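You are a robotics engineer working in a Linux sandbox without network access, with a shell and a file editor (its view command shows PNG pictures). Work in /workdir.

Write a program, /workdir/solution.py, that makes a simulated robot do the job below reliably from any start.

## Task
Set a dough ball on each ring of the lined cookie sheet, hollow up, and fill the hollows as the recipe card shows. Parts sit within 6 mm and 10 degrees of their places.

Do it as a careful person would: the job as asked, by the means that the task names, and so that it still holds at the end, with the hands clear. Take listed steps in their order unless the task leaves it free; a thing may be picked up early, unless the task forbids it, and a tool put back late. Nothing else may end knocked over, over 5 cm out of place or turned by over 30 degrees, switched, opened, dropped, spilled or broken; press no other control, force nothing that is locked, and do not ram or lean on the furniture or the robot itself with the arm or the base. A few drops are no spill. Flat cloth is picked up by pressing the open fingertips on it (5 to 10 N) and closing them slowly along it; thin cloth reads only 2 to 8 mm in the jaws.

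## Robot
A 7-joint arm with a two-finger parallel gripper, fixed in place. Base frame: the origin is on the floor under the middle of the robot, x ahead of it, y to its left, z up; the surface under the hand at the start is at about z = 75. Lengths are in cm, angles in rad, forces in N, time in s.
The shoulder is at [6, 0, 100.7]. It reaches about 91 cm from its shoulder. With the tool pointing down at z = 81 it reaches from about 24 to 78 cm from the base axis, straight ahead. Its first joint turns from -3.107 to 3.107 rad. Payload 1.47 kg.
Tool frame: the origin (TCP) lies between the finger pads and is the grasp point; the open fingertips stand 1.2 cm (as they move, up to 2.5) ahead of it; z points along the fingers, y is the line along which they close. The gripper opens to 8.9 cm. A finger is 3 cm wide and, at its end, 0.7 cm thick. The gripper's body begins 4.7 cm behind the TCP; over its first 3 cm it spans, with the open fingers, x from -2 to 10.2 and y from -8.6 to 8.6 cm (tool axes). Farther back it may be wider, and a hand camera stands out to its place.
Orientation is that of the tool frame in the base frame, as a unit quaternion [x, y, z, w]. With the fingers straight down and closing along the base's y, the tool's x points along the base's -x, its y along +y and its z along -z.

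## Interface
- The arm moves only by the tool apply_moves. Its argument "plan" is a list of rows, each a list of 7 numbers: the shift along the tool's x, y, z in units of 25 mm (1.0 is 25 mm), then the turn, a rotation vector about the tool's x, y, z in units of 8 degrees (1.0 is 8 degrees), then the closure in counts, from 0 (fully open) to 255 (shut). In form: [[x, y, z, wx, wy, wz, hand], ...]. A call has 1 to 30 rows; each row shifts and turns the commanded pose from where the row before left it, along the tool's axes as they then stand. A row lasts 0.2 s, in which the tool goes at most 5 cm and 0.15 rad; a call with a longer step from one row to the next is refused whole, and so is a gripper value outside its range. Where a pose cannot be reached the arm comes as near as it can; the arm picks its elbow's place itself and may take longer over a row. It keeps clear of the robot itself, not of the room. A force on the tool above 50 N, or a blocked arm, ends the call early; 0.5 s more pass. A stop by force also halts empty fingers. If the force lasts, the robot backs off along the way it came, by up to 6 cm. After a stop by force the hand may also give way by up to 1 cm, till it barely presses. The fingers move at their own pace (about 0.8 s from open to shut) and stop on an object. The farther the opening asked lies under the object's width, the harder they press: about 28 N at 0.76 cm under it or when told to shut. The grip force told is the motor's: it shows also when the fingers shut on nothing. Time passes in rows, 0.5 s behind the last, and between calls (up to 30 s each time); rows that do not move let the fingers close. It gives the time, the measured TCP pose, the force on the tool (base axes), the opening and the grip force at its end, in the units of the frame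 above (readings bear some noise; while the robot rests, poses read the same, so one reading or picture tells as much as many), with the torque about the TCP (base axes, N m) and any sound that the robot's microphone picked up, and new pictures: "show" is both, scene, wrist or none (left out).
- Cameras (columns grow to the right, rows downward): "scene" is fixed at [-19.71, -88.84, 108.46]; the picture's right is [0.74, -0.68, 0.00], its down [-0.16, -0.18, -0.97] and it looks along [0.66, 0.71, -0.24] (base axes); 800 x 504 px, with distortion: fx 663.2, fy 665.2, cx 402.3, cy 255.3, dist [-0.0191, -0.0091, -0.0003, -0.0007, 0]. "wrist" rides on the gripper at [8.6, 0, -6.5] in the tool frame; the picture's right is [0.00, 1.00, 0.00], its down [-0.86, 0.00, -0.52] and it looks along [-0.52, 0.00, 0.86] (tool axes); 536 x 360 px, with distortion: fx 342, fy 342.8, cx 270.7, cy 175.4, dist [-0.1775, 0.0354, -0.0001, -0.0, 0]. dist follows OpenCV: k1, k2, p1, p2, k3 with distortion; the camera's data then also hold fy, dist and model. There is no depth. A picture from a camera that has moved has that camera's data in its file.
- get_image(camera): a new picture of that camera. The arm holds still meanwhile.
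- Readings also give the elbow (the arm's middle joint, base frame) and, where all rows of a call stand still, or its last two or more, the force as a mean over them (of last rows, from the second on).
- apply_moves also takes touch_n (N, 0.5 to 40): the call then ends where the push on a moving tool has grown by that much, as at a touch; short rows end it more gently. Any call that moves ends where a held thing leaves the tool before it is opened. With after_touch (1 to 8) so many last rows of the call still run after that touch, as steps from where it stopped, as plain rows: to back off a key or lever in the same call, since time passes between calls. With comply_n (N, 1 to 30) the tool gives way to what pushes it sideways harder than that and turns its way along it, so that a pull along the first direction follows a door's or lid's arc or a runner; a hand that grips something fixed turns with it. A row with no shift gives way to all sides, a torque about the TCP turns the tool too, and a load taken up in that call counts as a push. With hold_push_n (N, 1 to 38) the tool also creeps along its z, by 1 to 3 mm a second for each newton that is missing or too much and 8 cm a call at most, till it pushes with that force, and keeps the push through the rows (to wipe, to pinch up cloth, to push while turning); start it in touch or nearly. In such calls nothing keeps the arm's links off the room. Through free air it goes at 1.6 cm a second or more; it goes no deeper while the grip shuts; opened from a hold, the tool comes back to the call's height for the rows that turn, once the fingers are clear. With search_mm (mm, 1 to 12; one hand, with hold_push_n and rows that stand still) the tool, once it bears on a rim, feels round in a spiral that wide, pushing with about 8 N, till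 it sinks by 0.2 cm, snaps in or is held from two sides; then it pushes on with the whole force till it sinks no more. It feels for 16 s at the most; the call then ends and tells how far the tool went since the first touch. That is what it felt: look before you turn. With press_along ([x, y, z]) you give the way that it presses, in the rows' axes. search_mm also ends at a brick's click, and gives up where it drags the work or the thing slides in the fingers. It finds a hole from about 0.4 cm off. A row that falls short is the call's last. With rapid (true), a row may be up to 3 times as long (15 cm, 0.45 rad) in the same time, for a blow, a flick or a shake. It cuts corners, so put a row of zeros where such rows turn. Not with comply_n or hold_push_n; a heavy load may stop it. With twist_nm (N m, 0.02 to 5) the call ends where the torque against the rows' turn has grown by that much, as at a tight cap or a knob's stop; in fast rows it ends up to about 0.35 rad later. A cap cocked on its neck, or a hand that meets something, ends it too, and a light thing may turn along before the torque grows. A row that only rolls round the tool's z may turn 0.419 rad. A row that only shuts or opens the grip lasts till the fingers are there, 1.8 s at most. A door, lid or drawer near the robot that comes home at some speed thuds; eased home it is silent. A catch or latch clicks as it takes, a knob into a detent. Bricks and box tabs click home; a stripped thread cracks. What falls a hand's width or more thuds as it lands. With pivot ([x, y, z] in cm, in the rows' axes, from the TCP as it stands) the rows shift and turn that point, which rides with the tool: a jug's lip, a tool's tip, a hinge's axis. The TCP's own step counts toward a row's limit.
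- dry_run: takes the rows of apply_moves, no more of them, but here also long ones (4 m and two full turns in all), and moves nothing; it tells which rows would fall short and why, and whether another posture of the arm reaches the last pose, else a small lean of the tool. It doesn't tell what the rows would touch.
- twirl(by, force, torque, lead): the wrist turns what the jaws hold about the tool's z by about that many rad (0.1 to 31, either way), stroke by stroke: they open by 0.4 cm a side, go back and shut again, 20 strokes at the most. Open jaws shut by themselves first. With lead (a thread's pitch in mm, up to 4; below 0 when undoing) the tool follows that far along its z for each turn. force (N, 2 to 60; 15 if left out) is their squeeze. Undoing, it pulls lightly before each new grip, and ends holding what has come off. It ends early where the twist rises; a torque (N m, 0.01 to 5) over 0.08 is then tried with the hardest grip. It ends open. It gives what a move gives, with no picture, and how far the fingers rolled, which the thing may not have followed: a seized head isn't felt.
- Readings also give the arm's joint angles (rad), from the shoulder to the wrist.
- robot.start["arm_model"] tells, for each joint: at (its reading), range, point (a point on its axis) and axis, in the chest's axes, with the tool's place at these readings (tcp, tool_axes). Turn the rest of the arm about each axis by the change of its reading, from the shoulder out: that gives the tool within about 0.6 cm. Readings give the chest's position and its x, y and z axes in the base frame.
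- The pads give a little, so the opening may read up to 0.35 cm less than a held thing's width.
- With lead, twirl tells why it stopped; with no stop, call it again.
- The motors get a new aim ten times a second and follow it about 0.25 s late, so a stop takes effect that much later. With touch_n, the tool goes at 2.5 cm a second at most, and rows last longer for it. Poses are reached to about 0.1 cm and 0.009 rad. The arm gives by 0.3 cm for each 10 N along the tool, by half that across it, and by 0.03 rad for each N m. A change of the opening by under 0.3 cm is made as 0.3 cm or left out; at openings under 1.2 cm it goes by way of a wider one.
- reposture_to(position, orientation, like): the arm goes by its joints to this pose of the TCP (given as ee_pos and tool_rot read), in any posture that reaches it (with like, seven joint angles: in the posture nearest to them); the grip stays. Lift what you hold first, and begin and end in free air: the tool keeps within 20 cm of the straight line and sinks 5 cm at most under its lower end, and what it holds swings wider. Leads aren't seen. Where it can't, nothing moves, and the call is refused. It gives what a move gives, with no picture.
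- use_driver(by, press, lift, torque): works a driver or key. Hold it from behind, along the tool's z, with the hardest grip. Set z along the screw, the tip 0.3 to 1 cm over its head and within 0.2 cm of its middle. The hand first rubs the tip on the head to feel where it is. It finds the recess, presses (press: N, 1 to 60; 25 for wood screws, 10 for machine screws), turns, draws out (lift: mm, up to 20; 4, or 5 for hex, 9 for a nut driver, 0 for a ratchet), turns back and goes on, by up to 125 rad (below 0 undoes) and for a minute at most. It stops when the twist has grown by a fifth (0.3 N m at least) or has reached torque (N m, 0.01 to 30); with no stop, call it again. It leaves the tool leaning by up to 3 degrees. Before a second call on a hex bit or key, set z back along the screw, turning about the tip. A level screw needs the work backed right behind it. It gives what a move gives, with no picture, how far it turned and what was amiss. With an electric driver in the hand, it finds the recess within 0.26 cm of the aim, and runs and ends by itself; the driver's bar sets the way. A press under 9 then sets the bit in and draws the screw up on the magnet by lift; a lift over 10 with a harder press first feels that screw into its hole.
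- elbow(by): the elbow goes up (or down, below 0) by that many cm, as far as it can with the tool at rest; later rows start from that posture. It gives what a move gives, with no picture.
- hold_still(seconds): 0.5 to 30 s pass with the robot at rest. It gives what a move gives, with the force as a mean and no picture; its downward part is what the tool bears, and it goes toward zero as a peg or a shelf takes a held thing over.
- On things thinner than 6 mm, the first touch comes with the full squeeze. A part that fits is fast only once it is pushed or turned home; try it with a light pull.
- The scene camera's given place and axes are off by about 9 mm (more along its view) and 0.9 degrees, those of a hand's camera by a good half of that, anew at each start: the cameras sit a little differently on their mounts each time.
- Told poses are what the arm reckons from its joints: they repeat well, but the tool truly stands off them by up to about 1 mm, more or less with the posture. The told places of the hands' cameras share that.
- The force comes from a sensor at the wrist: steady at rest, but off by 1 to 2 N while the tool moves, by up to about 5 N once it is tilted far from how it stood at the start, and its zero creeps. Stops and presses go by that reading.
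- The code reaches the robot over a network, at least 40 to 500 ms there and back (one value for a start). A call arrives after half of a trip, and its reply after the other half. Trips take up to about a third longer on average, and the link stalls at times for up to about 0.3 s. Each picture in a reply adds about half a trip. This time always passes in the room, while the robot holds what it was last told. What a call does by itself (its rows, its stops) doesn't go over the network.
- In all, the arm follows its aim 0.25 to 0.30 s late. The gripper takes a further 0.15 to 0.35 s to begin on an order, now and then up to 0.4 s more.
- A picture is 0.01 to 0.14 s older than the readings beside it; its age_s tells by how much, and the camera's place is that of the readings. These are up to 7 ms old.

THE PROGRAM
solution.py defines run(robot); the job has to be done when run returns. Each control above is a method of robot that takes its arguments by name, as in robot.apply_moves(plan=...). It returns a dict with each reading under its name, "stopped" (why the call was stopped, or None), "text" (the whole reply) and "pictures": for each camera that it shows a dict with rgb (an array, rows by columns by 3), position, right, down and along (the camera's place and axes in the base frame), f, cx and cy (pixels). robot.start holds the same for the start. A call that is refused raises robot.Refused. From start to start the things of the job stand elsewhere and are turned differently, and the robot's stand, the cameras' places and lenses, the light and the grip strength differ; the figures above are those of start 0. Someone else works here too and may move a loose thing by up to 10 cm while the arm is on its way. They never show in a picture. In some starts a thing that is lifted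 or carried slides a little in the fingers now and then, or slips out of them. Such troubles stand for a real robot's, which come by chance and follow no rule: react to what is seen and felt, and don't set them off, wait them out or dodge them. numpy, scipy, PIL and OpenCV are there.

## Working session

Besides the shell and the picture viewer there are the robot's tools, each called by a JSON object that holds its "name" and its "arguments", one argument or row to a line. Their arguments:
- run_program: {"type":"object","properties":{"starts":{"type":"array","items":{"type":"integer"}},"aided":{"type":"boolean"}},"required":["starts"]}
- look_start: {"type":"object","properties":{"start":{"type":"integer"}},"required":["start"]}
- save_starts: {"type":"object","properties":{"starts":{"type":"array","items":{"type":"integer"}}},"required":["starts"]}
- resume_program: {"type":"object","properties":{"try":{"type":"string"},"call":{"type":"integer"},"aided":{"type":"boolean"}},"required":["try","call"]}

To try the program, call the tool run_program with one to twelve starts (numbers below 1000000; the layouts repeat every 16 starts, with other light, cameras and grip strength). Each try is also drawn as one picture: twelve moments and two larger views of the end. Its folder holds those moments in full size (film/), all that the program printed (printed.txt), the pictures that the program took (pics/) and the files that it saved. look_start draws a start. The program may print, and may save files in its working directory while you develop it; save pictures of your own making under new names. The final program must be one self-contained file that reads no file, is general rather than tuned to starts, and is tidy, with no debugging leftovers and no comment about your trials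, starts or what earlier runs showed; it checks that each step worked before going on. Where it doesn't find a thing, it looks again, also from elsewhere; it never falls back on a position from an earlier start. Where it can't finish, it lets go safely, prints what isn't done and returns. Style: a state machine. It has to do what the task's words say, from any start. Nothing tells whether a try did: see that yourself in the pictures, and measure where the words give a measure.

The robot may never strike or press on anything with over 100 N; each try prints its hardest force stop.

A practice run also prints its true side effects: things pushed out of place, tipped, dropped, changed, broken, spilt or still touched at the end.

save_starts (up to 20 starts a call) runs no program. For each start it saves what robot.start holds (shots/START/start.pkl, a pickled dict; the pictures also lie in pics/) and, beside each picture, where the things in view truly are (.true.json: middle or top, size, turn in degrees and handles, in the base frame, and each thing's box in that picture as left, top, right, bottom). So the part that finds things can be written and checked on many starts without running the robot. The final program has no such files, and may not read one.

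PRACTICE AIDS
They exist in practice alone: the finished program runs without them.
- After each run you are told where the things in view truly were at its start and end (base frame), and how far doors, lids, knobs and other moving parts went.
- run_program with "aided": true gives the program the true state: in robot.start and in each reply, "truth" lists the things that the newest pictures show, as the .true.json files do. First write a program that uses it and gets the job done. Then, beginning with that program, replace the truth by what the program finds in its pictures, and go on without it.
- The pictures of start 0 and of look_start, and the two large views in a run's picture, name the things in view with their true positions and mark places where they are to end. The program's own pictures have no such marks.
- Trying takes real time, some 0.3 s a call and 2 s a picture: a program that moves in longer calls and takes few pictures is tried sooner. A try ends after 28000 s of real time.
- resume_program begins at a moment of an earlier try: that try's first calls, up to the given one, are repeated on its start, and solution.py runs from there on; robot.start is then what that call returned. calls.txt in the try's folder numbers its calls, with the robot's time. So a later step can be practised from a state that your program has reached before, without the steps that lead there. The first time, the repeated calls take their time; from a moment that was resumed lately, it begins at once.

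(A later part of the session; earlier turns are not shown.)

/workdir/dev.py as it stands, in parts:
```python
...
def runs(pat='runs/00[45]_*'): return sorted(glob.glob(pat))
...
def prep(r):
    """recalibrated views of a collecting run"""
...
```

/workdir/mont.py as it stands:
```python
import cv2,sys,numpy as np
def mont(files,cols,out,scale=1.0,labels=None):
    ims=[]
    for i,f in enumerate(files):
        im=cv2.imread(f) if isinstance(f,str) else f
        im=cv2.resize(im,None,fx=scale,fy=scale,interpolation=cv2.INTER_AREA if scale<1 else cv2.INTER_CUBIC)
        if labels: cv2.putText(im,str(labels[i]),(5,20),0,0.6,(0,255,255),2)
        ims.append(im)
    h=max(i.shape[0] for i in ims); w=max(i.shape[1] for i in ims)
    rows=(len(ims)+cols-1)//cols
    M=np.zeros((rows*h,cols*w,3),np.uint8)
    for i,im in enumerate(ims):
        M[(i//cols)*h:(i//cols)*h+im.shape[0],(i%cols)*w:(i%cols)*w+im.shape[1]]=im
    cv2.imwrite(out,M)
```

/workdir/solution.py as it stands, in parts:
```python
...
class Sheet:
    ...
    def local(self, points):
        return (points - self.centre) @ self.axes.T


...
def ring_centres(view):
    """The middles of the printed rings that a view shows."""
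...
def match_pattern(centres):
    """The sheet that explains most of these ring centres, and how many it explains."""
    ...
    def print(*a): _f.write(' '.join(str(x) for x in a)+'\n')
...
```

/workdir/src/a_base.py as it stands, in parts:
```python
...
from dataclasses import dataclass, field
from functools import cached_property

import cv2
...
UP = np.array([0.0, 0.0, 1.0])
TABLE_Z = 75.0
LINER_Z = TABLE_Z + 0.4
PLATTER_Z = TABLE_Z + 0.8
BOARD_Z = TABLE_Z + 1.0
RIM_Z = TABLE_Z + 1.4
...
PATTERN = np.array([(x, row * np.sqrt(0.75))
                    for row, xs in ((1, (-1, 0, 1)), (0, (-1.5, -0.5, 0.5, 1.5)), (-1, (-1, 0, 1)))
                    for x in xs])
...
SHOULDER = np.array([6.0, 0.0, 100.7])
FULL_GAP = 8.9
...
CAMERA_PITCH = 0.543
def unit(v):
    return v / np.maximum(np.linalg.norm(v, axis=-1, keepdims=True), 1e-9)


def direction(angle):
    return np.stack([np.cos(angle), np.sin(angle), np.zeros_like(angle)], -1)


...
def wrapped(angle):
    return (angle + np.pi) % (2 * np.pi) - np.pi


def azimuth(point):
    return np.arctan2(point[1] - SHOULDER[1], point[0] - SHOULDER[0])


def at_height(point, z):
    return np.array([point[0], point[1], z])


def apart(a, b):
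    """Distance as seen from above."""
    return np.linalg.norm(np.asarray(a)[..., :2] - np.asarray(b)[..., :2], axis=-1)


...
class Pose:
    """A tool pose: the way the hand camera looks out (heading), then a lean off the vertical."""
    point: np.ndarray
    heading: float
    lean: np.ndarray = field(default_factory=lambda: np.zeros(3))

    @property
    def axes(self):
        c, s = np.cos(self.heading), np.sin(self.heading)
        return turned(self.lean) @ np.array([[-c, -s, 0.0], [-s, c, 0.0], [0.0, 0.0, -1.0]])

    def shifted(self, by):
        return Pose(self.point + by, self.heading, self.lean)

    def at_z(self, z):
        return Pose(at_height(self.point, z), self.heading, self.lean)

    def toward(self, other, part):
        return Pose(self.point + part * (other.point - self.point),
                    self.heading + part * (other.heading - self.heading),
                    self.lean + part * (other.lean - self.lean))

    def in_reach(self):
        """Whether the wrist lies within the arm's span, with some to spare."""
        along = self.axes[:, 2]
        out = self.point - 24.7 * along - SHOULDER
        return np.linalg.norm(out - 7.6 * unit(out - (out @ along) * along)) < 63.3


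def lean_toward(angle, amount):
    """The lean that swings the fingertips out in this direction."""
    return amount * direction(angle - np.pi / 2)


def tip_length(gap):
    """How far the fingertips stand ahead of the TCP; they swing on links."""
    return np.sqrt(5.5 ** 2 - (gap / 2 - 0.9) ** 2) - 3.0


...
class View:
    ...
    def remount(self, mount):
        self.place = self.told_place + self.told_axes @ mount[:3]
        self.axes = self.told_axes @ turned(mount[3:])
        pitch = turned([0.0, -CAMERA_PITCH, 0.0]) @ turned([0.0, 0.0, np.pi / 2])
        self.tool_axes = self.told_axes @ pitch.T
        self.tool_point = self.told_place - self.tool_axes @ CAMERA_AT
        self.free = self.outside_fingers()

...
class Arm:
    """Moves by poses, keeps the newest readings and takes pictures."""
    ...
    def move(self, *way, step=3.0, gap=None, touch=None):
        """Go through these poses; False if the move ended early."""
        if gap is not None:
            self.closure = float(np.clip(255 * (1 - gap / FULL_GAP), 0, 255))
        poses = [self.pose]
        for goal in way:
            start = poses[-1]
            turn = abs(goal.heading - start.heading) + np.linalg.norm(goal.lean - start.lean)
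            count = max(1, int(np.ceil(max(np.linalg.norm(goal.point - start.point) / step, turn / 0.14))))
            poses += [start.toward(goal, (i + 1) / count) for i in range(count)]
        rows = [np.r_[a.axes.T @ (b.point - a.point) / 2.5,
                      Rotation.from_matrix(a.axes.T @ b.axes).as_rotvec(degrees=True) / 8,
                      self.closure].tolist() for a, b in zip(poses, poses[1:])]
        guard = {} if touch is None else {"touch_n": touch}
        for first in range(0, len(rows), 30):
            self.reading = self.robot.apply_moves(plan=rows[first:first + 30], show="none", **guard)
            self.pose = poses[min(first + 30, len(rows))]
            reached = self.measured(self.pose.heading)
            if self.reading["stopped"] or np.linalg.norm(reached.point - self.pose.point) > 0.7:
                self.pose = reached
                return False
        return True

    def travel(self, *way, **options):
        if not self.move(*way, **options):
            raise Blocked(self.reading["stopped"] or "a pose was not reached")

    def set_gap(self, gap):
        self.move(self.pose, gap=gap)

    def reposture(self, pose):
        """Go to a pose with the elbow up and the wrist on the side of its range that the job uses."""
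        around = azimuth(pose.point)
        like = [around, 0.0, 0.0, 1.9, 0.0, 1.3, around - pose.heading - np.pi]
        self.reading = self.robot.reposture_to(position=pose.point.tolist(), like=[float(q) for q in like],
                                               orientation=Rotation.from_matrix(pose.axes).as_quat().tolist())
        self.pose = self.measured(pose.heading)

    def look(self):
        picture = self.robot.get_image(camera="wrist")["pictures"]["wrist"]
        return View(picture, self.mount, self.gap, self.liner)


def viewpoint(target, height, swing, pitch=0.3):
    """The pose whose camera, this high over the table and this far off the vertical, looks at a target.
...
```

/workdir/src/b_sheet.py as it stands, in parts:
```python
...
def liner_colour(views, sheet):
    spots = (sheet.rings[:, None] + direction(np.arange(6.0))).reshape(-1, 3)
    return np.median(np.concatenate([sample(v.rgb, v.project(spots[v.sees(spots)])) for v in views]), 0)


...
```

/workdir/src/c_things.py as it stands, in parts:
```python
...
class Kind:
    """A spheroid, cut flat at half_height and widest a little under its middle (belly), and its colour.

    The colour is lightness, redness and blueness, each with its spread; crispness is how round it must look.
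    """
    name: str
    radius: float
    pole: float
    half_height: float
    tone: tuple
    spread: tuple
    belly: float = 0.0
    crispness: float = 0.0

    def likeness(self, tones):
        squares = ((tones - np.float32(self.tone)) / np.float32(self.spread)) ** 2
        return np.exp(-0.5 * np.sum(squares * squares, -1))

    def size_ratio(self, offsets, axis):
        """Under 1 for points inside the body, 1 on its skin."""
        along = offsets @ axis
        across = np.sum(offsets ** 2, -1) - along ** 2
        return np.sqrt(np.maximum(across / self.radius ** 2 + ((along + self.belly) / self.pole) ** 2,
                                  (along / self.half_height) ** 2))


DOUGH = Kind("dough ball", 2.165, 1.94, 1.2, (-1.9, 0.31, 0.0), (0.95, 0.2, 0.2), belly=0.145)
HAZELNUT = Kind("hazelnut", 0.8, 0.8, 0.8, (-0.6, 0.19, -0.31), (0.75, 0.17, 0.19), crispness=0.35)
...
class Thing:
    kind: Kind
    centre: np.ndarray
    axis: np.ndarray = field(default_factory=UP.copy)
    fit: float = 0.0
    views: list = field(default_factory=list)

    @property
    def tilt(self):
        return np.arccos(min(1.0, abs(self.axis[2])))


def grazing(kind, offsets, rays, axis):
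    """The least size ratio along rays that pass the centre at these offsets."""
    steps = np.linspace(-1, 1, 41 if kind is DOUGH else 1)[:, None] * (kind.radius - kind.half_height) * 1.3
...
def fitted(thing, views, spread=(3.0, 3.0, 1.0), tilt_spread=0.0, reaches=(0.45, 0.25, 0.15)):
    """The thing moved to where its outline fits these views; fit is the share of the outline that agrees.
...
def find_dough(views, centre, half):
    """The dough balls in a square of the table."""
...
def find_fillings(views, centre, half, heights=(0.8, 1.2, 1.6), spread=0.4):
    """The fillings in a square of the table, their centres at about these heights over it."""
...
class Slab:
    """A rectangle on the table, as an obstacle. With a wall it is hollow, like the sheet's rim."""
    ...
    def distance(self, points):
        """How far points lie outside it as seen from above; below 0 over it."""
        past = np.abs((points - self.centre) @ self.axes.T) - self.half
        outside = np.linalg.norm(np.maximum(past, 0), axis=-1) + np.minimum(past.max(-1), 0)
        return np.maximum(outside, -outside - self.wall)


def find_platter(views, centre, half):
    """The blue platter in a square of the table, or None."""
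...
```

View /workdir/v/a.png

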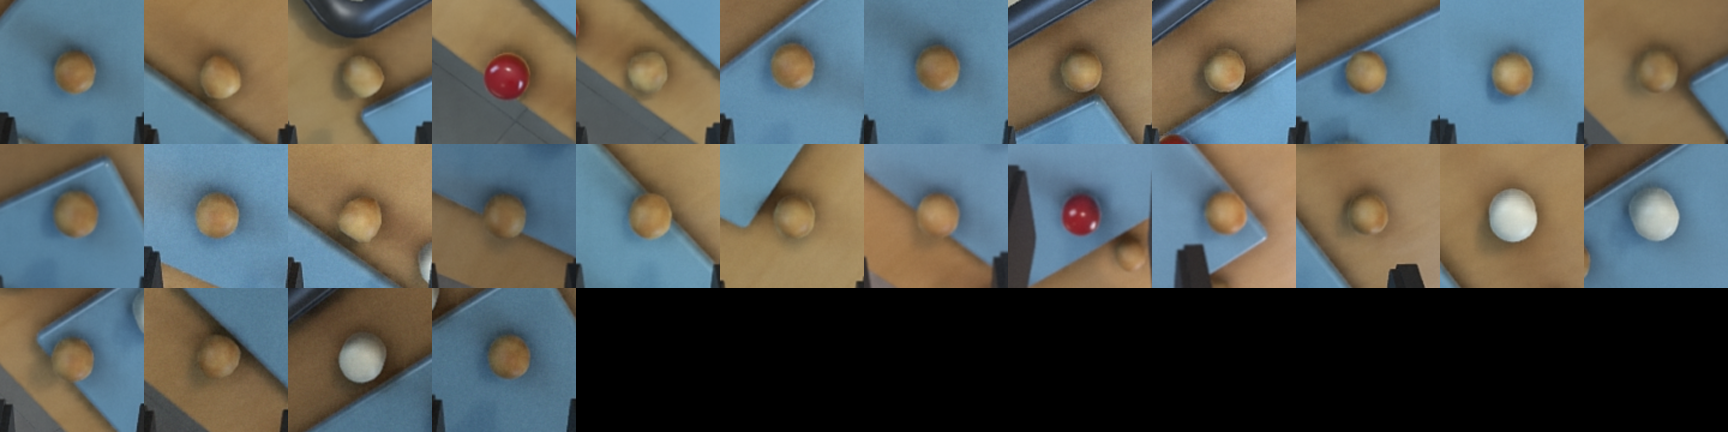

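```bash
cd /workdir && python - <<'E'
a=open('src/a_base.py').read()
old=a[a.index("    def toward(self, other, part):"):a.index("def lean_toward")]
new='''    @property
    def swing(self):
        """The heading as the last joint feels it: counted from the line that runs out from the shoulder."""
        return self.heading - azimuth(self.point)

    def toward(self, other, part):
        point = self.point + part * (other.point - self.point)
        return Pose(point, azimuth(point) + self.swing + part * (other.swing - self.swing),
                    self.lean + part * (other.lean - self.lean))

    def in_reach(self):
        """Whether the wrist lies within the arm's span, with some to spare."""
        along = self.axes[:, 2]
        out = self.point - 24.7 * along - SHOULDER
        return np.linalg.norm(out - 7.6 * unit(out - (out @ along) * along)) < 63.3


'''
a=a.replace(old,new)
old=a[a.index("            turn = abs(goal.heading"):a.index("        rows = [np.r_")]
new='''            count = max(1, int(np.ceil(np.linalg.norm(goal.point - start.point) / step)))
            while True:
                leg = [start.toward(goal, i / count) for i in range(count + 1)]
                if all(abs(b.heading - a.heading) + np.linalg.norm(b.lean - a.lean) < 0.14 for a, b in zip(leg, leg[1:])):
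                    break
                count += 1
            poses += leg[1:]
'''
a=a.replace(old,new)
a=a.replace("from functools import cached_property\n","from enum import Enum, auto\nfrom functools import cached_property\nfrom itertools import product\n")
open('src/a_base.py','w').write(a)
E
cat > src/d_plan.py <<'E'

# ---------------------------------------------------------------- planning a grip

BACK_LINE = 14.0        # behind this line, counted from the sheet's middle, stand the card and other tall things
SWINGS = np.arange(-5.9, -0.3, 0.08)
HAND_BODY = np.array([(x, side * y, z) for side in (-1, 1) for x, y, z in
                      ((-2, 7.5, -4.7), (2, 7.5, -4.7), (10.2, 4.5, -4.7), (12, 4.5, -8), (-4.5, 3, -12))])


@dataclass
class Grip:
    """The pose in which the fingers shut or open, their opening when clear, and the thing in the tool frame."""
    pose: Pose
    gap: float
    offset: np.ndarray
    axis: np.ndarray
    cost: float


def finger_points(gap):
    """Points on the ends and outer sides of both fingers, in the tool frame."""
    tip, inner = tip_length(gap), gap / 2
    return np.array([(x, side * (inner + out), tip - back) for side in (-1, 1) for x in np.linspace(-1.5, 1.5, 5)
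                     for out, back in ((0, 0), (0.75, 0), (0.75, 1.3), (1.5, 2.6))])


class Surroundings:
    """What the hand has to keep clear of near one spot."""

    def __init__(self, spot, sheet, platter, things, floor):
        self.sheet, self.floor = sheet, floor
        size = np.array([16.1, 11.1])
        slabs = [Slab(sheet.centre, sheet.axes, size, LINER_Z), Slab(sheet.centre, sheet.axes, size, RIM_Z, 1.2), platter]
        self.slabs = [slab for slab in slabs if slab is not None and slab.distance(spot) < 7]
        self.things = [thing for thing in things if apart(thing.centre, spot) < 9]

    def room(self, points):
        """How far points stay from it all. Height counts threefold, since it is known better."""
        z = points[..., 2]
        room = 3 * (z - self.floor)
        for slab in self.slabs:
            room = np.minimum(room, np.maximum(slab.distance(points), 3 * (z - slab.top)))
        for thing in self.things:
            room = np.minimum(room, np.maximum(apart(points, thing.centre) - thing.kind.radius, 3 * (z - thing.top)))
        return room

    def body_cost(self, points):
        """The price of bringing the hand's body low, among the tall things or near the robot's column."""
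        intrusion = np.maximum.reduce([self.sheet.local(points)[..., 1] - BACK_LINE + 1.0,
                                       14.0 - apart(points, np.zeros(3)),
                                       4 * (TABLE_Z + 5.0 - points[..., 2])])
        return 0.3 * np.maximum(intrusion, 0).max(-1) ** 2


def plan_grip(centre, kind, seats, axes, around, now, shunned=()):
    """The best pose for the fingers about a thing whose middle is at centre, or None if none is in reach.

    seats lists (the thing's middle in the tool frame, a price). axes holds the thing's axis in the tool frame and
    in the room, or is None if its tilt does not matter. Headings near the shunned ones cost more.
    """
    out = azimuth(centre)
    headings = out + SWINGS
    upright = np.array([Pose(centre, heading).axes for heading in headings])
    options = [np.tile(lean_toward(out, amount), (len(headings), 1)) for amount in (0, 0.08, 0.16, 0.24, 0.32, 0.42, -0.2)]
    if axes is not None:
        swing = np.cross(upright @ axes[0], axes[1])
        level = unit(swing) * np.arcsin(np.linalg.norm(swing, axis=1, keepdims=True).clip(0, 1))
        options += [part * level for part in (0.3, 0.5, 0.7, 1.0) if np.abs(level).max() > 0.02]
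    base = 0.04 * np.abs(headings - now.heading)
    for heading in shunned:
        base = base + 6 * np.exp(-(wrapped(2 * (headings - heading)) / 0.7) ** 2)
    best = None
    for leans in options:
        tools = Rotation.from_rotvec(leans).as_matrix() @ upright
        price = base + 2 * np.linalg.norm(leans, axis=1)
        if axes is not None:
            price = price + 6 * np.arccos(np.clip(tools @ axes[0] @ axes[1], -1, 1))
        if best is not None and price.min() > best.cost:
            continue
        reachable = np.array([all(Pose(centre - 2 * tool[:, 2] + rise * UP, heading, lean).in_reach() for rise in (0, HOVER))
                              for tool, heading, lean in zip(tools, headings, leans)])
        price = np.where(reachable, price, np.inf)
        for (offset, seat_price), margin in product(seats, kind.margins):
            gap = 2 * (kind.radius + margin)
            points = np.concatenate([finger_points(gap), finger_points(kind.hold), HAND_BODY]) - offset
            points = centre + points @ tools.transpose(0, 2, 1)
            room = np.minimum(around.room(points[:, :-len(HAND_BODY)]).min(1), margin - 0.1)
            cost = price + seat_price + 16 * np.maximum(0.55 - room, 0) ** 2 + around.body_cost(points[:, -len(HAND_BODY):])
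            i = cost.argmin()
            if cost[i] < (np.inf if best is None else best.cost):
                axis = tools[i].T @ (UP if axes is None else axes[1])
                best = Grip(Pose(centre - tools[i] @ offset, headings[i], leans[i]), gap, offset, axis, cost[i])
    return best


def pick_seats(kind):
    """The places between the fingers where a thing may be taken, each with its price."""
    tip = tip_length(kind.hold)
    if kind is DOUGH:
        return [(np.array([0.0, 0.0, tip - depth]), 4 * (0.65 - depth)) for depth in (0.65, 0.5, 0.35, 0.2)]
    return [(np.array([x, 0.0, tip - depth]), 0.9 * x * x + 22 * (0.35 - depth) ** 2)
            for x in (0, -0.35, 0.35, -0.7, 0.7, -1.0, 1.0) for depth in (0.35, 0.15, -0.1)]
E
cat > src/e_job.py <<'E'

# ---------------------------------------------------------------- the job

class State(Enum):
    FIND_SHEET = auto()
    CALIBRATE = auto()
    READ_CARD = auto()
    SURVEY = auto()
    CHOOSE = auto()
    APPROACH = auto()
    GRASP = auto()
    CARRY = auto()
    SET_DOWN = auto()
    CHECK = auto()
    SEARCH = auto()
    INSPECT = auto()
    RECOVER = auto()
    FINISH = auto()


class Job:
    """The state machine. Each state is a method that returns the next state."""

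    def __init__(self, robot):
        self.arm = Arm(robot)
        self.sheet = self.recipe = self.platter = None
        self.things = []
        self.thing = self.ring = self.grip = self.lost_at = None
        self.holding = False
        self.shunned = []
        self.inspected = False
        self.visits = dict.fromkeys(State, 0)

    def run(self):
        state = State.FIND_SHEET
        while state is not None:
            self.visits[state] += 1
            if self.visits[state] > MOST_VISITS.get(state, 80):
                state = State.FINISH
            try:
                state = getattr(self, state.name.lower())()
            except (Blocked, self.arm.robot.Refused) as trouble:
                print(f"Held up in {state.name}: {trouble}")
                state = None if state is State.FINISH else State.RECOVER

    # What is known about the table

    def ball_on(self, ring):
        """The dough ball that sits on this ring as it should, or None."""
        return next((t for t in self.things if t.kind is DOUGH and apart(t.centre, self.sheet.rings[ring]) < t.slack
                     and t.centre[2] < SEATED_Z + 0.3), None)

    def filling_on(self, ring):
        """The filling that lies in the hollow of this ring's ball, or None."""
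        ball = self.ball_on(ring)
        return ball and next((t for t in self.things if t.kind is not DOUGH and apart(t.centre, ball.centre) < 0.7), None)

    def loose(self, kind):
        placed = [self.ball_on(ring) if kind is DOUGH else self.filling_on(ring) for ring in RINGS]
        return [t for t in self.things if t.kind is kind and t not in placed]

    def rest(self, thing):
        """Set a thing's height, and a ball's tilt, to those of lying on what is under it, where that fits."""
        x, y = np.abs(self.sheet.local(thing.centre))
        if x < 14.5 and y < 9.5:
            grounds = [LINER_Z]
        elif thing.kind is DOUGH:
            grounds = [BOARD_Z, TABLE_Z]
        else:
            edge = self.platter.distance(thing.centre) if self.platter else 0.3
            grounds = [PLATTER_Z] * int(edge < 0.6) + [TABLE_Z] * int(edge > 0.1)
        if thing.kind is DOUGH:
            heights = [z + DOUGH.half_height for z in grounds if thing.tilt < 0.35]
        elif any(t.kind is DOUGH and apart(t.centre, thing.centre) < 0.9 for t in self.things):
            heights = [FILLED_Z]
        else:
            heights = [z + 0.8 for z in grounds]
        z = min(heights, key=lambda z: abs(z - thing.centre[2]), default=np.inf)
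        if abs(z - thing.centre[2]) < (0.25 if thing.kind is DOUGH else 0.7):
            level = fitted(Thing(thing.kind, at_height(thing.centre, z)), thing.views, (1.0, 1.0, 0.005), reaches=(0.25, 0.15))
            thing.centre, thing.axis = level.centre, UP

    def surroundings(self, spot, floor=TABLE_Z):
        return Surroundings(spot, self.sheet, self.platter, [t for t in self.things if t is not self.thing], floor)

    def plan_pick(self):
        thing = self.thing
        on_board = thing.kind is DOUGH and thing.centre[2] > TABLE_Z + 1.3 and np.abs(self.sheet.local(thing.centre))[0] > 15
        return plan_grip(thing.centre, thing.kind, pick_seats(thing.kind), None,
                         self.surroundings(thing.centre, BOARD_Z if on_board else TABLE_Z), self.arm.pose, thing.shunned)

    def plan_place(self):
        kind = self.thing.kind
        if kind is DOUGH:
            centre, axes = at_height(self.sheet.rings[self.ring], SEATED_Z), (self.grip.axis, UP)
        else:
            ball = self.ball_on(self.ring)
            under = tip_length(kind.hold) - self.grip.offset[2]
            centre, axes = at_height(ball.centre, max(ball.top + 0.2 + under, FILLED_Z + 0.15)), None
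        return plan_grip(centre, kind, [(self.grip.offset, 0.0)], axes, self.surroundings(centre), self.arm.pose)

    # Moving and looking

    def way_to(self, goal):
        """Up, across and down to a pose; low down, the hand turns only in front of the tall things."""
        start = self.arm.pose
        z = max(start.point[2], goal.point[2])
        way = [start.at_z(z), goal.at_z(z)]
        if z < CLEAR_Z and abs(goal.heading - start.heading) > 0.4:
            way[1:1] = [p.shifted(-self.sheet.axes[1] * max(self.sheet.local(p.point)[1], 0)) for p in way]
        return way + [goal]

    def view_from(self, pose):
        self.arm.travel(*self.way_to(pose), gap=FULL_GAP)
        return self.arm.look()

    def scan(self, right_away, half):
        """Look at a square of the table from all round, and note anew what lies in it."""
        centre = self.sheet.point(right_away)
        views = [self.view_from(viewpoint(self.sheet.point(np.add(right_away, shift)), height, swing))
                 for shift, height, swing in SCAN_VIEWS]
        self.platter = find_platter(views, centre, 26) or self.platter

        def inside(thing):
            return np.abs(self.sheet.local(thing.centre) - right_away).max() < half

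        self.things = [t for t in self.things if not inside(t)]
        reach = half * np.abs(self.sheet.axes[0]).sum()
        for find in (find_dough, find_fillings):
            for thing in filter(inside, find(views, centre, reach)):
                if self.sheet.local(thing.centre)[1] < BACK_LINE - 1:
                    self.things = [t for t in self.things if np.linalg.norm(t.centre - thing.centre) > min(t.kind.radius, thing.kind.radius) or t.kind is not thing.kind]
                    self.rest(thing)
                    self.things.append(thing)

    def spot(self, view, thing):
        """The thing as a close view shows it at about its known place, or None."""
        if thing.kind is DOUGH:
            seen = fitted(Thing(DOUGH, thing.centre, thing.axis), [view], (1.0, 1.0, 0.02), 0.15 * (thing.tilt > 0))
            return seen if seen.fit > 0.6 else None
        near = find_fillings([view], thing.centre, 1.6, (thing.centre[2] - TABLE_Z,), 0.02)
        return min((t for t in near if t.kind is thing.kind), key=lambda t: apart(t.centre, thing.centre), default=None)

    def lose(self, where):
        self.things.remove(self.thing)
        self.holding, self.lost_at = False, where
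        return State.SEARCH

    # The states

    def find_sheet(self):
        arm = self.arm
        arm.travel(arm.pose.at_z(max(arm.pose.point[2], HIGH_Z)))
        arm.reposture(viewpoint(SHOULDER + 43 * direction(0.0), 42, -0.35))
        for reach, bearing in product((43, 55), (0.0, 0.6, -0.6, 1.2, -1.2)):
            view = self.view_from(viewpoint(SHOULDER + reach * direction(bearing), 42, -0.35))
            sheet, count = match_pattern(ring_centres(view))
            if count > 3.5:
                view = self.view_from(viewpoint(sheet.centre, 36, -0.35))
                sheet, count = match_pattern(ring_centres(view))
            if count > 7.5:
                self.sheet = sheet
                return State.CALIBRATE
        return State.FINISH

    def calibrate(self):
        arm, views = self.arm, []
        for group in CALIBRATION_VIEWS:
            views += [self.view_from(viewpoint(self.sheet.point(at), *how)) for at, *how in group]
            sheet, mount, slack = calibrate(views, self.sheet, arm.mount)
            if slack > 2.5:
                return State.FIND_SHEET
            self.sheet, arm.mount = sheet, mount
        for view in views:
            view.remount(arm.mount)
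        arm.liner = liner_colour(views[:2], self.sheet)
        return State.READ_CARD

    def read_card(self):
        for aside, back, z in product((0, -8, 8), (20, 26), (100, 96)):
            card = self.sheet.point((aside, 19))
            heading = min(self.sheet.facing, azimuth(card) - 0.3)
            pose = Pose(at_height(card - direction(heading) * back, z), heading, lean_toward(heading, 0.42))
            self.recipe = read_card(self.view_from(pose), self.sheet)
            if self.recipe:
                return State.SURVEY
        return State.FINISH

    def survey(self):
        for right in (-34, 0, 32):
            self.scan((right, -3), 18)
        return State.CHOOSE

    def search(self):
        right, away = self.sheet.local(self.lost_at)
        self.scan((right, min(away, 3)), 15)
        return State.CHOOSE

    def choose(self):
        rings = self.sheet.rings
        bare = [ring for ring in RINGS if not self.ball_on(ring)]
        empty = [ring for ring in RINGS if not self.filling_on(ring)]
        if bare:
            balls = self.loose(DOUGH)
            if not balls:
                return State.SURVEY
            self.thing = min(balls, key=lambda t: apart(t.centre, rings[bare]).min() + 20 * len(t.shunned))
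            gaps = apart(self.thing.centre, rings[bare])
            self.ring = bare[gaps.argmin() if gaps.min() < 6.5 else gaps.argmax()]
        elif empty:
            pairs = [(thing, ring) for ring in empty for thing in self.loose(self.recipe[ring])]
            if not pairs:
                return State.SURVEY
            middle = np.mean([thing.centre for thing, _ in pairs], 0)
            self.thing, self.ring = min(pairs, key=lambda p: apart(rings[p[1]], middle) - p[0].fit + 20 * len(p[0].shunned))
        else:
            return State.FINISH if self.inspected else State.INSPECT
        self.inspected = False
        return State.APPROACH

    def approach(self):
        arm, thing = self.arm, self.thing
        self.grip = self.plan_pick()
        if self.grip is None:
            thing.shunned.append(0.0)
            return State.CHOOSE
        arm.travel(*self.way_to(self.grip.pose.shifted(HOVER * UP)), gap=self.grip.gap + 0.8)
        view = arm.look()
        seen = self.spot(view, thing)
        if seen is None:
            return self.lose(thing.centre)
        shift = apart(seen.centre, thing.centre)
        if shift < 0.5 and thing.kind is not DOUGH:
            seen = fitted(thing, thing.views + [view, view], (1.0, 1.0, 0.01), reaches=(0.3, 0.2))
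        thing.centre, thing.views = seen.centre, seen.views
        if shift > 0.5:
            return State.APPROACH
        self.grip = self.plan_pick() or self.grip
        return State.GRASP

    def grasp(self):
        arm, grip, kind = self.arm, self.grip, self.thing.kind
        hover = grip.pose.shifted(HOVER * UP)
        arm.travel(*self.way_to(hover), grip.pose.shifted(3.2 * UP), step=1.5, gap=grip.gap)
        if not arm.move(grip.pose, step=0.2, touch=TOUCH):
            self.thing.shunned.append(grip.pose.heading)
            arm.travel(hover, step=1.0)
            return State.CHOOSE
        for gap in np.arange(kind.hold, kind.least_hold, -0.31):
            arm.set_gap(gap)
            if arm.squeeze > 1.2:
                break
        else:
            arm.set_gap(grip.gap)
            arm.travel(hover, step=1.0)
            return self.lose(self.thing.centre)
        self.holding = True
        return State.CARRY

    def carry(self):
        arm = self.arm
        place = self.plan_place()
        z = max(CARRY_Z, arm.pose.point[2] + 1.0)
        lifted = arm.move(arm.pose.at_z(z), step=0.6)
        if not (lifted and arm.move(*self.way_to(place.pose.at_z(z)), step=2.0)) or arm.squeeze < 0.6:
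            return self.lose(arm.pose.point)
        view = arm.look()
        self.grip = place
        return State.SET_DOWN

    def set_down(self):
        arm, grip, thing = self.arm, self.grip, self.thing
        if arm.move(grip.pose.shifted(1.0 * UP), step=0.4, touch=TOUCH):
            arm.move(grip.pose, step=0.1, touch=TOUCH)
        arm.set_gap(grip.gap)
        self.holding = False
        centre = arm.pose.point + arm.pose.axes @ grip.offset
        thing.centre, thing.axis = at_height(centre, SEATED_Z if thing.kind is DOUGH else FILLED_Z), UP
        thing.shunned, thing.views = [], []
        arm.travel(arm.pose.shifted(2.5 * UP), step=0.7)
        return State.CHECK

    def check(self):
        arm, thing = self.arm, self.thing
        arm.travel(Pose(at_height(thing.centre, SEATED_Z + 2.0 + HOVER), arm.pose.heading), gap=7.0)
        view = arm.look()
        seen = self.spot(view, thing)
        if seen is None:
            return self.lose(thing.centre)
        thing.centre, thing.views, thing.slack = seen.centre, seen.views, 0.3
        return State.CHOOSE

    def inspect(self):
        self.scan((0, 0), 16)
        self.inspected = True
        return State.CHOOSE

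    def recover(self):
        return State.FINISH

    def finish(self):
        arm = self.arm
        arm.move(arm.pose.at_z(max(arm.pose.point[2], CLEAR_Z + 5)))
        for ring in RINGS if self.recipe else ():
            filling = self.filling_on(ring)
            if not filling or filling.kind is not self.recipe[ring]:
                print(f"Not done: ring {ring + 1} lacks its {'filling' if self.ball_on(ring) else 'dough ball'}.")


RINGS = range(len(PATTERN))
SEATED_Z = LINER_Z + DOUGH.half_height
FILLED_Z = SEATED_Z + 0.9
CARRY_Z = TABLE_Z + 7.3
CLEAR_Z = TABLE_Z + 18.0
HIGH_Z = TABLE_Z + 33.0
HOVER = 6.0
TOUCH = 3.0
MOST_VISITS = {State.FIND_SHEET: 4, State.SURVEY: 3, State.SEARCH: 14, State.INSPECT: 5, State.RECOVER: 8}
CALIBRATION_VIEWS = ((((0, 0), 36, -0.35), ((0, -2), 32, -1.9)),
                     (((0, -6), 15, -3.0, CAMERA_PITCH), ((-6, -3), 15, -2.0, CAMERA_PITCH),
                      ((7, -3), 15, -1.2, CAMERA_PITCH), ((0, 0), 15, -0.25, CAMERA_PITCH)))
SCAN_VIEWS = (((0, -3), 34, -0.3), ((-7, 0), 27, -1.3), ((7, 0), 27, -1.8), ((0, 3), 32, -3.0), ((6, 0), 27, -4.6))


def run(robot):
    Job(robot).run()
E
python - <<'E'
s=open('/workdir/src/c_things.py').read()
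s=s.replace('''    crispness: float = 0.0
''','''    crispness: float = 0.0
    hold: float = 1.9
    least_hold: float = 1.2
    margins: tuple = (0.7, 0.5, 0.35)
''')
s=s.replace("(0.95, 0.2, 0.2), belly=0.145)","(0.95, 0.2, 0.2), belly=0.145,\n             hold=3.85, least_hold=3.1, margins=(0.7, 0.5, 0.3))")
s=s.replace('''    views: list = field(default_factory=list)

''','''    views: list = field(default_factory=list)
    shunned: list = field(default_factory=list)
    slack: float = 0.42

    @property
    def top(self):
        return self.centre[2] + self.kind.half_height + (self.kind.radius - self.kind.half_height) * np.sin(self.tilt)

''')
open('/workdir/src/c_things.py','w').write(s)
E
cat > hooks.py <<'E'


# ======== development hooks ========
import pickle as _pk, time as _tm, traceback as _tb
_run = run
def run(robot):
    np.set_printoptions(suppress=True, precision=2, linewidth=200)
    f = open('dbg.txt', 'w', buffering=1)
    def log(*a): f.write(' '.join(str(x) for x in a) + '\n')
    LOG = []; TR = {}; cur = {'state': ''}
    def note_truth(rep):
        TR['last'] = rep.get('truth') or []
    class Proxy:
        Refused = robot.Refused; start = robot.start; n = 0
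        def __getattr__(self, name):
            fn = getattr(robot, name)
            def call(**k):
                rep = fn(**k); Proxy.n += 1
                if name == 'get_image':
                    note_truth(rep); p = dict(rep['pictures'][k['camera']])
                    LOG.append(dict(tag=cur['state'], pic=p, gap=job.arm.gap, truth=rep.get('truth'), n=Proxy.n, info=info(), mount=job.arm.mount, liner=job.arm.liner))
                elif cur['state'] in ('grasp', 'carry', 'set_down', 'turn_over') or rep['stopped']:
                    log('     #%d' % Proxy.n, name[:5], len(k.get('plan', [])), 'ee', np.array(rep['ee_pos']), 'F', rep['contact_force'], 'gap', rep['finger_gap'], 'sq', rep['finger_force'], rep['stopped'] or '', rep.get('sound') or '')
                return rep
            return call
    job = Job(Proxy())
    def info():
        t = job.thing
        return dict(sheet=job.sheet and (job.sheet.centre.copy(), job.sheet.facing), ring=job.ring, thing=t and (t.kind.name, t.centre.copy(), t.axis.copy()),
                    grip=job.grip and (job.grip.offset, job.grip.axis), things=[(t.kind.name, t.centre.copy()) for t in job.things])
    def nearest(t):
        c = [x for x in TR.get('last', []) if t.kind.name.split()[0] in x['name']]
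        if not c: return ''
        x = min(c, key=lambda x: np.linalg.norm(t.centre - x['centre']))
        return 'err %s tilt %s' % (t.centre - x['centre'], x['tilt']) if np.linalg.norm(t.centre - x['centre']) < 3 else ''
    def wrap(name):
        fn = getattr(job, name)
        def go():
            cur['state'] = name; t0 = _tm.process_time(); nxt = fn(); t = job.thing; extra = ''
            if name in ('approach', 'check') and t: extra = '%s %s uv %s tilt %.0f ring %d off %.2f %s' % (t.kind.name, t.centre, job.sheet.local(t.centre), np.degrees(t.tilt), job.ring, apart(t.centre, job.sheet.rings[job.ring]), nearest(t))
            if name in ('approach', 'carry') and job.grip: g = job.grip; extra += ' | swing %.2f lean %.2f gap %.1f offs %s cost %.2f' % (g.pose.swing, np.linalg.norm(g.pose.lean), g.gap, g.offset, g.cost)
            if name in ('survey', 'search', 'inspect'): extra = ' '.join('%s(%.1f,%.1f,%.2f)' % (t.kind.name[0], *job.sheet.local(t.centre), t.centre[2]) for t in job.things) + ' N=%d' % len(job.things)
            if name == 'calibrate': extra = '%s %s' % (job.sheet, job.arm.mount.round(4).tolist())
            if name == 'read_card': extra = job.recipe and ''.join(k.name[0] for k in job.recipe)
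            if name != 'choose' or nxt is not State.APPROACH: log('#%d t=%.0f' % (Proxy.n, job.arm.reading['clock']), name.upper(), '->', nxt and nxt.name, '(%.1fs)' % (_tm.process_time() - t0), extra)
            return nxt
        setattr(job, name, go)
    for s in State: wrap(s.name.lower())
    try: job.run()
    except Exception:
        log(_tb.format_exc()); raise
    finally:
        log('visits', {k.name: v for k, v in job.visits.items()})
        _pk.dump(dict(log=LOG), open('log.pkl', 'wb'))
E
cat > build.sh <<'E'
#!/bin/bash
cd /workdir
python - "$@" <<'P'
import glob,sys
s='\n'.join(open(f).read() for f in sorted(glob.glob('src/[a-y]_*.py')))
if 'final' not in sys.argv: s+=open('hooks.py').read()
open('solution.py','w').write(s)
P
python -c "import ast;ast.parse(open('/workdir/solution.py').read())"; python -m pyflakes solution.py 2>/dev/null
E
chmod +x build.sh; ./build.sh
cat > t3.py <<'E'
exec(open('dev.py').read())
for r in runs():
    sheet,V,T=prep(r); p=find_platter(V['fill'],sheet.point((30,-3)),22)
    j=Job.__new__(Job); j.sheet=sheet; j.platter=p
    class A: pose=Pose(sheet.centre,-1.)
    j.arm=A; j.things=find_dough(V['dough'],sheet.point((-33,-2)),24)+find_fillings(V['fill'],sheet.point((30,-3)),20)
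    for t in j.things: j.rest(t)
    out=[];t0=time.time()
    for t in j.things:
        j.thing=t; g=j.plan_pick()
        if g is None or g.cost>.8: out.append((t.kind.name[0],sheet.local(t.centre).round(1).tolist(),round(t.centre[2],2),g and 'sw %.1f ln %.2f g %.1f x %.2f d %.2f c %.1f'%(g.pose.swing,np.linalg.norm(g.pose.lean),g.gap,g.offset[0],tip_length(t.kind.hold)-g.offset[2],g.cost)))
    print(r[-3:],len(j.things),round(time.time()-t0,1),*out,sep='\n   ' )
E
python t3.py | sed 's/np.float64//g'
```

```text
rt0
   20
   1.2
   ('d', [-23.4, 10.1], (76.66), 'sw -0.4 ln 0.00 g 5.7 x 0.00 d 0.50 c 2.2')
rt8
   20
   2.3
   ('d', [-38.2, 8.9], (76.6), 'sw -0.4 ln 0.00 g 5.7 x 0.00 d 0.35 c 1.3')
   ('d', [-49.0, -14.3], (76.51), 'sw -2.5 ln 0.00 g 5.7 x 0.00 d 0.35 c 1.3')
   ('w', [26.9, 4.9], (75.8), 'sw -5.7 ln 0.16 g 3.1 x 0.70 d 0.35 c 0.9')
   ('h', [17.6, -11.2], (75.8), 'sw -1.3 ln 0.24 g 2.6 x 0.35 d 0.15 c 2.1')
t18
   20
   2.2
   ('d', [-23.1, -14.7], (76.62), 'sw -2.1 ln 0.00 g 5.7 x 0.00 d 0.50 c 1.1')
   ('c', [41.3, 2.2], (75.8), 'sw -0.6 ln 0.16 g 3.1 x 1.00 d 0.35 c 1.4')
t19
   20
   2.3
   ('d', [-49.4, -1.7], (76.59), 'sw -2.5 ln 0.00 g 5.7 x 0.00 d 0.35 c 1.2')
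   ('h', [18.8, -6.2], (75.8), 'sw -4.0 ln 0.00 g 2.6 x 0.70 d 0.35 c 1.2')
   ('h', [41.7, 4.3], (75.8), 'sw -3.2 ln 0.24 g 3.0 x -0.35 d 0.35 c 0.9')
t20
   20
   2.8
   ('c', [16.2, -12.4], (75.8), 'sw -2.5 ln 0.00 g 2.7 x 0.70 d 0.35 c 0.9')
   ('w', [21.4, 2.9], (75.8), 'sw -5.7 ln 0.00 g 3.1 x 1.00 d 0.35 c 1.1')
   ('w', [40.7, -0.7], (75.8), 'sw -0.8 ln 0.08 g 2.7 x 0.70 d 0.35 c 1.0')
t21
   20
   2.0
   ('c', [18.8, -6.9], (75.8), 'sw -1.0 ln 0.00 g 2.4 x -0.70 d 0.35 c 2.8')
t22
   20
   2.0
   ('w', [40.1, 4.0], (75.8), 'sw -3.1 ln 0.32 g 3.1 x -0.70 d 0.35 c 1.2')
t23
   19
   1.4
   ('d', [-22.5, 8.6], (76.74), 'sw -0.4 ln 0.00 g 5.7 x 0.00 d 0.50 c 0.9')
   ('c', [26.6, 12.2], (75.8), 'sw -5.5 ln 0.08 g 3.1 x -0.70 d 0.35 c 2.4')
   ('h', [40.0, 4.5], (75.8), 'sw -0.5 ln 0.24 g 3.0 x 1.00 d 0.35 c 1.6')
t25
   20
   2.5
   ('w', [18.7, -7.0], (75.8), 'sw -4.0 ln 0.00 g 2.7 x 0.70 d 0.35 c 1.0')
   ('h', [36.4, -13.7], (75.8), 'sw -2.0 ln 0.00 g 3.0 x 0.70 d 0.35 c 0.8')
t26
   20
   1.9
   ('h', [40.3, 2.9], (75.8), 'sw -0.5 ln 0.24 g 2.6 x 1.00 d 0.35 c 1.8')
t28
   20
   1.6
   ('d', [-30.4, 11.0], (76.9), 'sw -0.4 ln 0.16 g 5.7 x 0.00 d 0.35 c 1.7')
t29
   20
   2.8
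   ('d', [-31.4, -14.5], (76.54), 'sw -2.2 ln 0.00 g 5.7 x 0.00 d 0.35 c 1.2')
   ('w', [18.7, -1.1], (75.8), 'sw -0.9 ln 0.00 g 2.7 x -0.70 d 0.35 c 1.3')
   ('h', [23.8, -13.3], (75.8), 'sw -2.3 ln 0.20 g 2.6 x 1.00 d 0.35 c 2.3')
```

{"name": "run_program", "arguments": {
  "starts": [0],
  "aided": true
}}

```text
start 0: the program ran to its end; ended at 951 s after 453 calls; force stops 0; side effects: none; picture: runs/006_start0/film.png
truly, at the start (base frame, cm): lined cookie sheet middle [41.3, -20.1, 75.7], turned -92.0 degrees; thumbprint dough ball middle [29.9, 28.6, 76.6], turned 84.0 degrees; thumbprint dough ball middle [51.4, 24.9, 77.2], turned -172.0 degrees; thumbprint dough ball middle [52.3, 2.9, 76.8], turned -88.0 degrees; thumbprint dough ball middle [42.6, 23.2, 77.2], turned -33.0 degrees; thumbprint dough ball middle [34.0, 3.8, 77.2], turned 96.0 degrees; thumbprint dough ball middle [50.1, 9.6, 77.2], turned -74.0 degrees; thumbprint dough ball middle [41.1, 10.5, 77.2], turned -170.0 degrees; thumbprint dough ball middle [51.2, 17.2, 77.2], turned -10.0 degrees; thumbprint dough ball middle [43.5, 2.8, 77.2], turned 47.0 degrees; thumbprint dough ball middle [34.0, 17.5, 77.2], turned -125.0 degrees; hazelnut middle [42.7, -42.2, 76.6], turned -172.0 degrees; candied cherry middle [41.7, -52.0, 76.6], turned -68.0 degrees; white chocolate drop middle [46.0, -56.3, 76.6], turned -74.0 degrees; white chocolate drop middle [37.4, -44.0, 76.6], turned -122.0 degrees; hazelnut middle [49.6, -47.7, 75.7], turned 145.0 degrees
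truly, at the end (base frame, cm): lined cookie sheet middle [41.3, -20.1, 75.7], turned -92.0 degrees; thumbprint dough ball middle [41.9, -8.9, 76.6], turned 119.0 degrees; thumbprint dough ball middle [35.3, -12.4, 76.6], turned 31.0 degrees; thumbprint dough ball middle [34.7, -27.2, 76.6], turned 125.0 degrees; thumbprint dough ball middle [48.0, -13.0, 76.6], turned 35.0 degrees; thumbprint dough ball middle [47.5, -27.7, 76.6], turned 59.0 degrees; thumbprint dough ball middle [35.2, -19.7, 76.6], turned 157.0 degrees; thumbprint dough ball middle [41.1, -23.8, 76.6], turned -169.0 degrees; thumbprint dough ball middle [41.3, -16.3, 76.6], turned -57.0 degrees; thumbprint dough ball middle [41.0, -31.2, 76.6], turned 69.0 degrees; thumbprint dough ball middle [47.9, -20.3, 76.6], turned 55.0 degrees; hazelnut middle [42.7, -42.2, 76.6], turned -172.0 degrees; candied cherry middle [41.7, -52.0, 76.6], turned -68.0 degrees; white chocolate drop middle [41.0, -31.1, 79.5], turned -75.0 degrees; white chocolate drop middle [39.0, -26.1, 76.2], turned -114.0 degrees; hazelnut middle [49.6, -47.7, 75.7], turned 145.0 degrees
Not done: ring 1 lacks its filling.
Not done: ring 2 lacks its filling.
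Not done: ring 3 lacks its filling.
Not done: ring 4 lacks its filling.
Not done: ring 5 lacks its filling.
Not done: ring 6 lacks its filling.
Not done: ring 7 lacks its filling.
Not done: ring 8 lacks its filling.
Not done: ring 9 lacks its filling.
```

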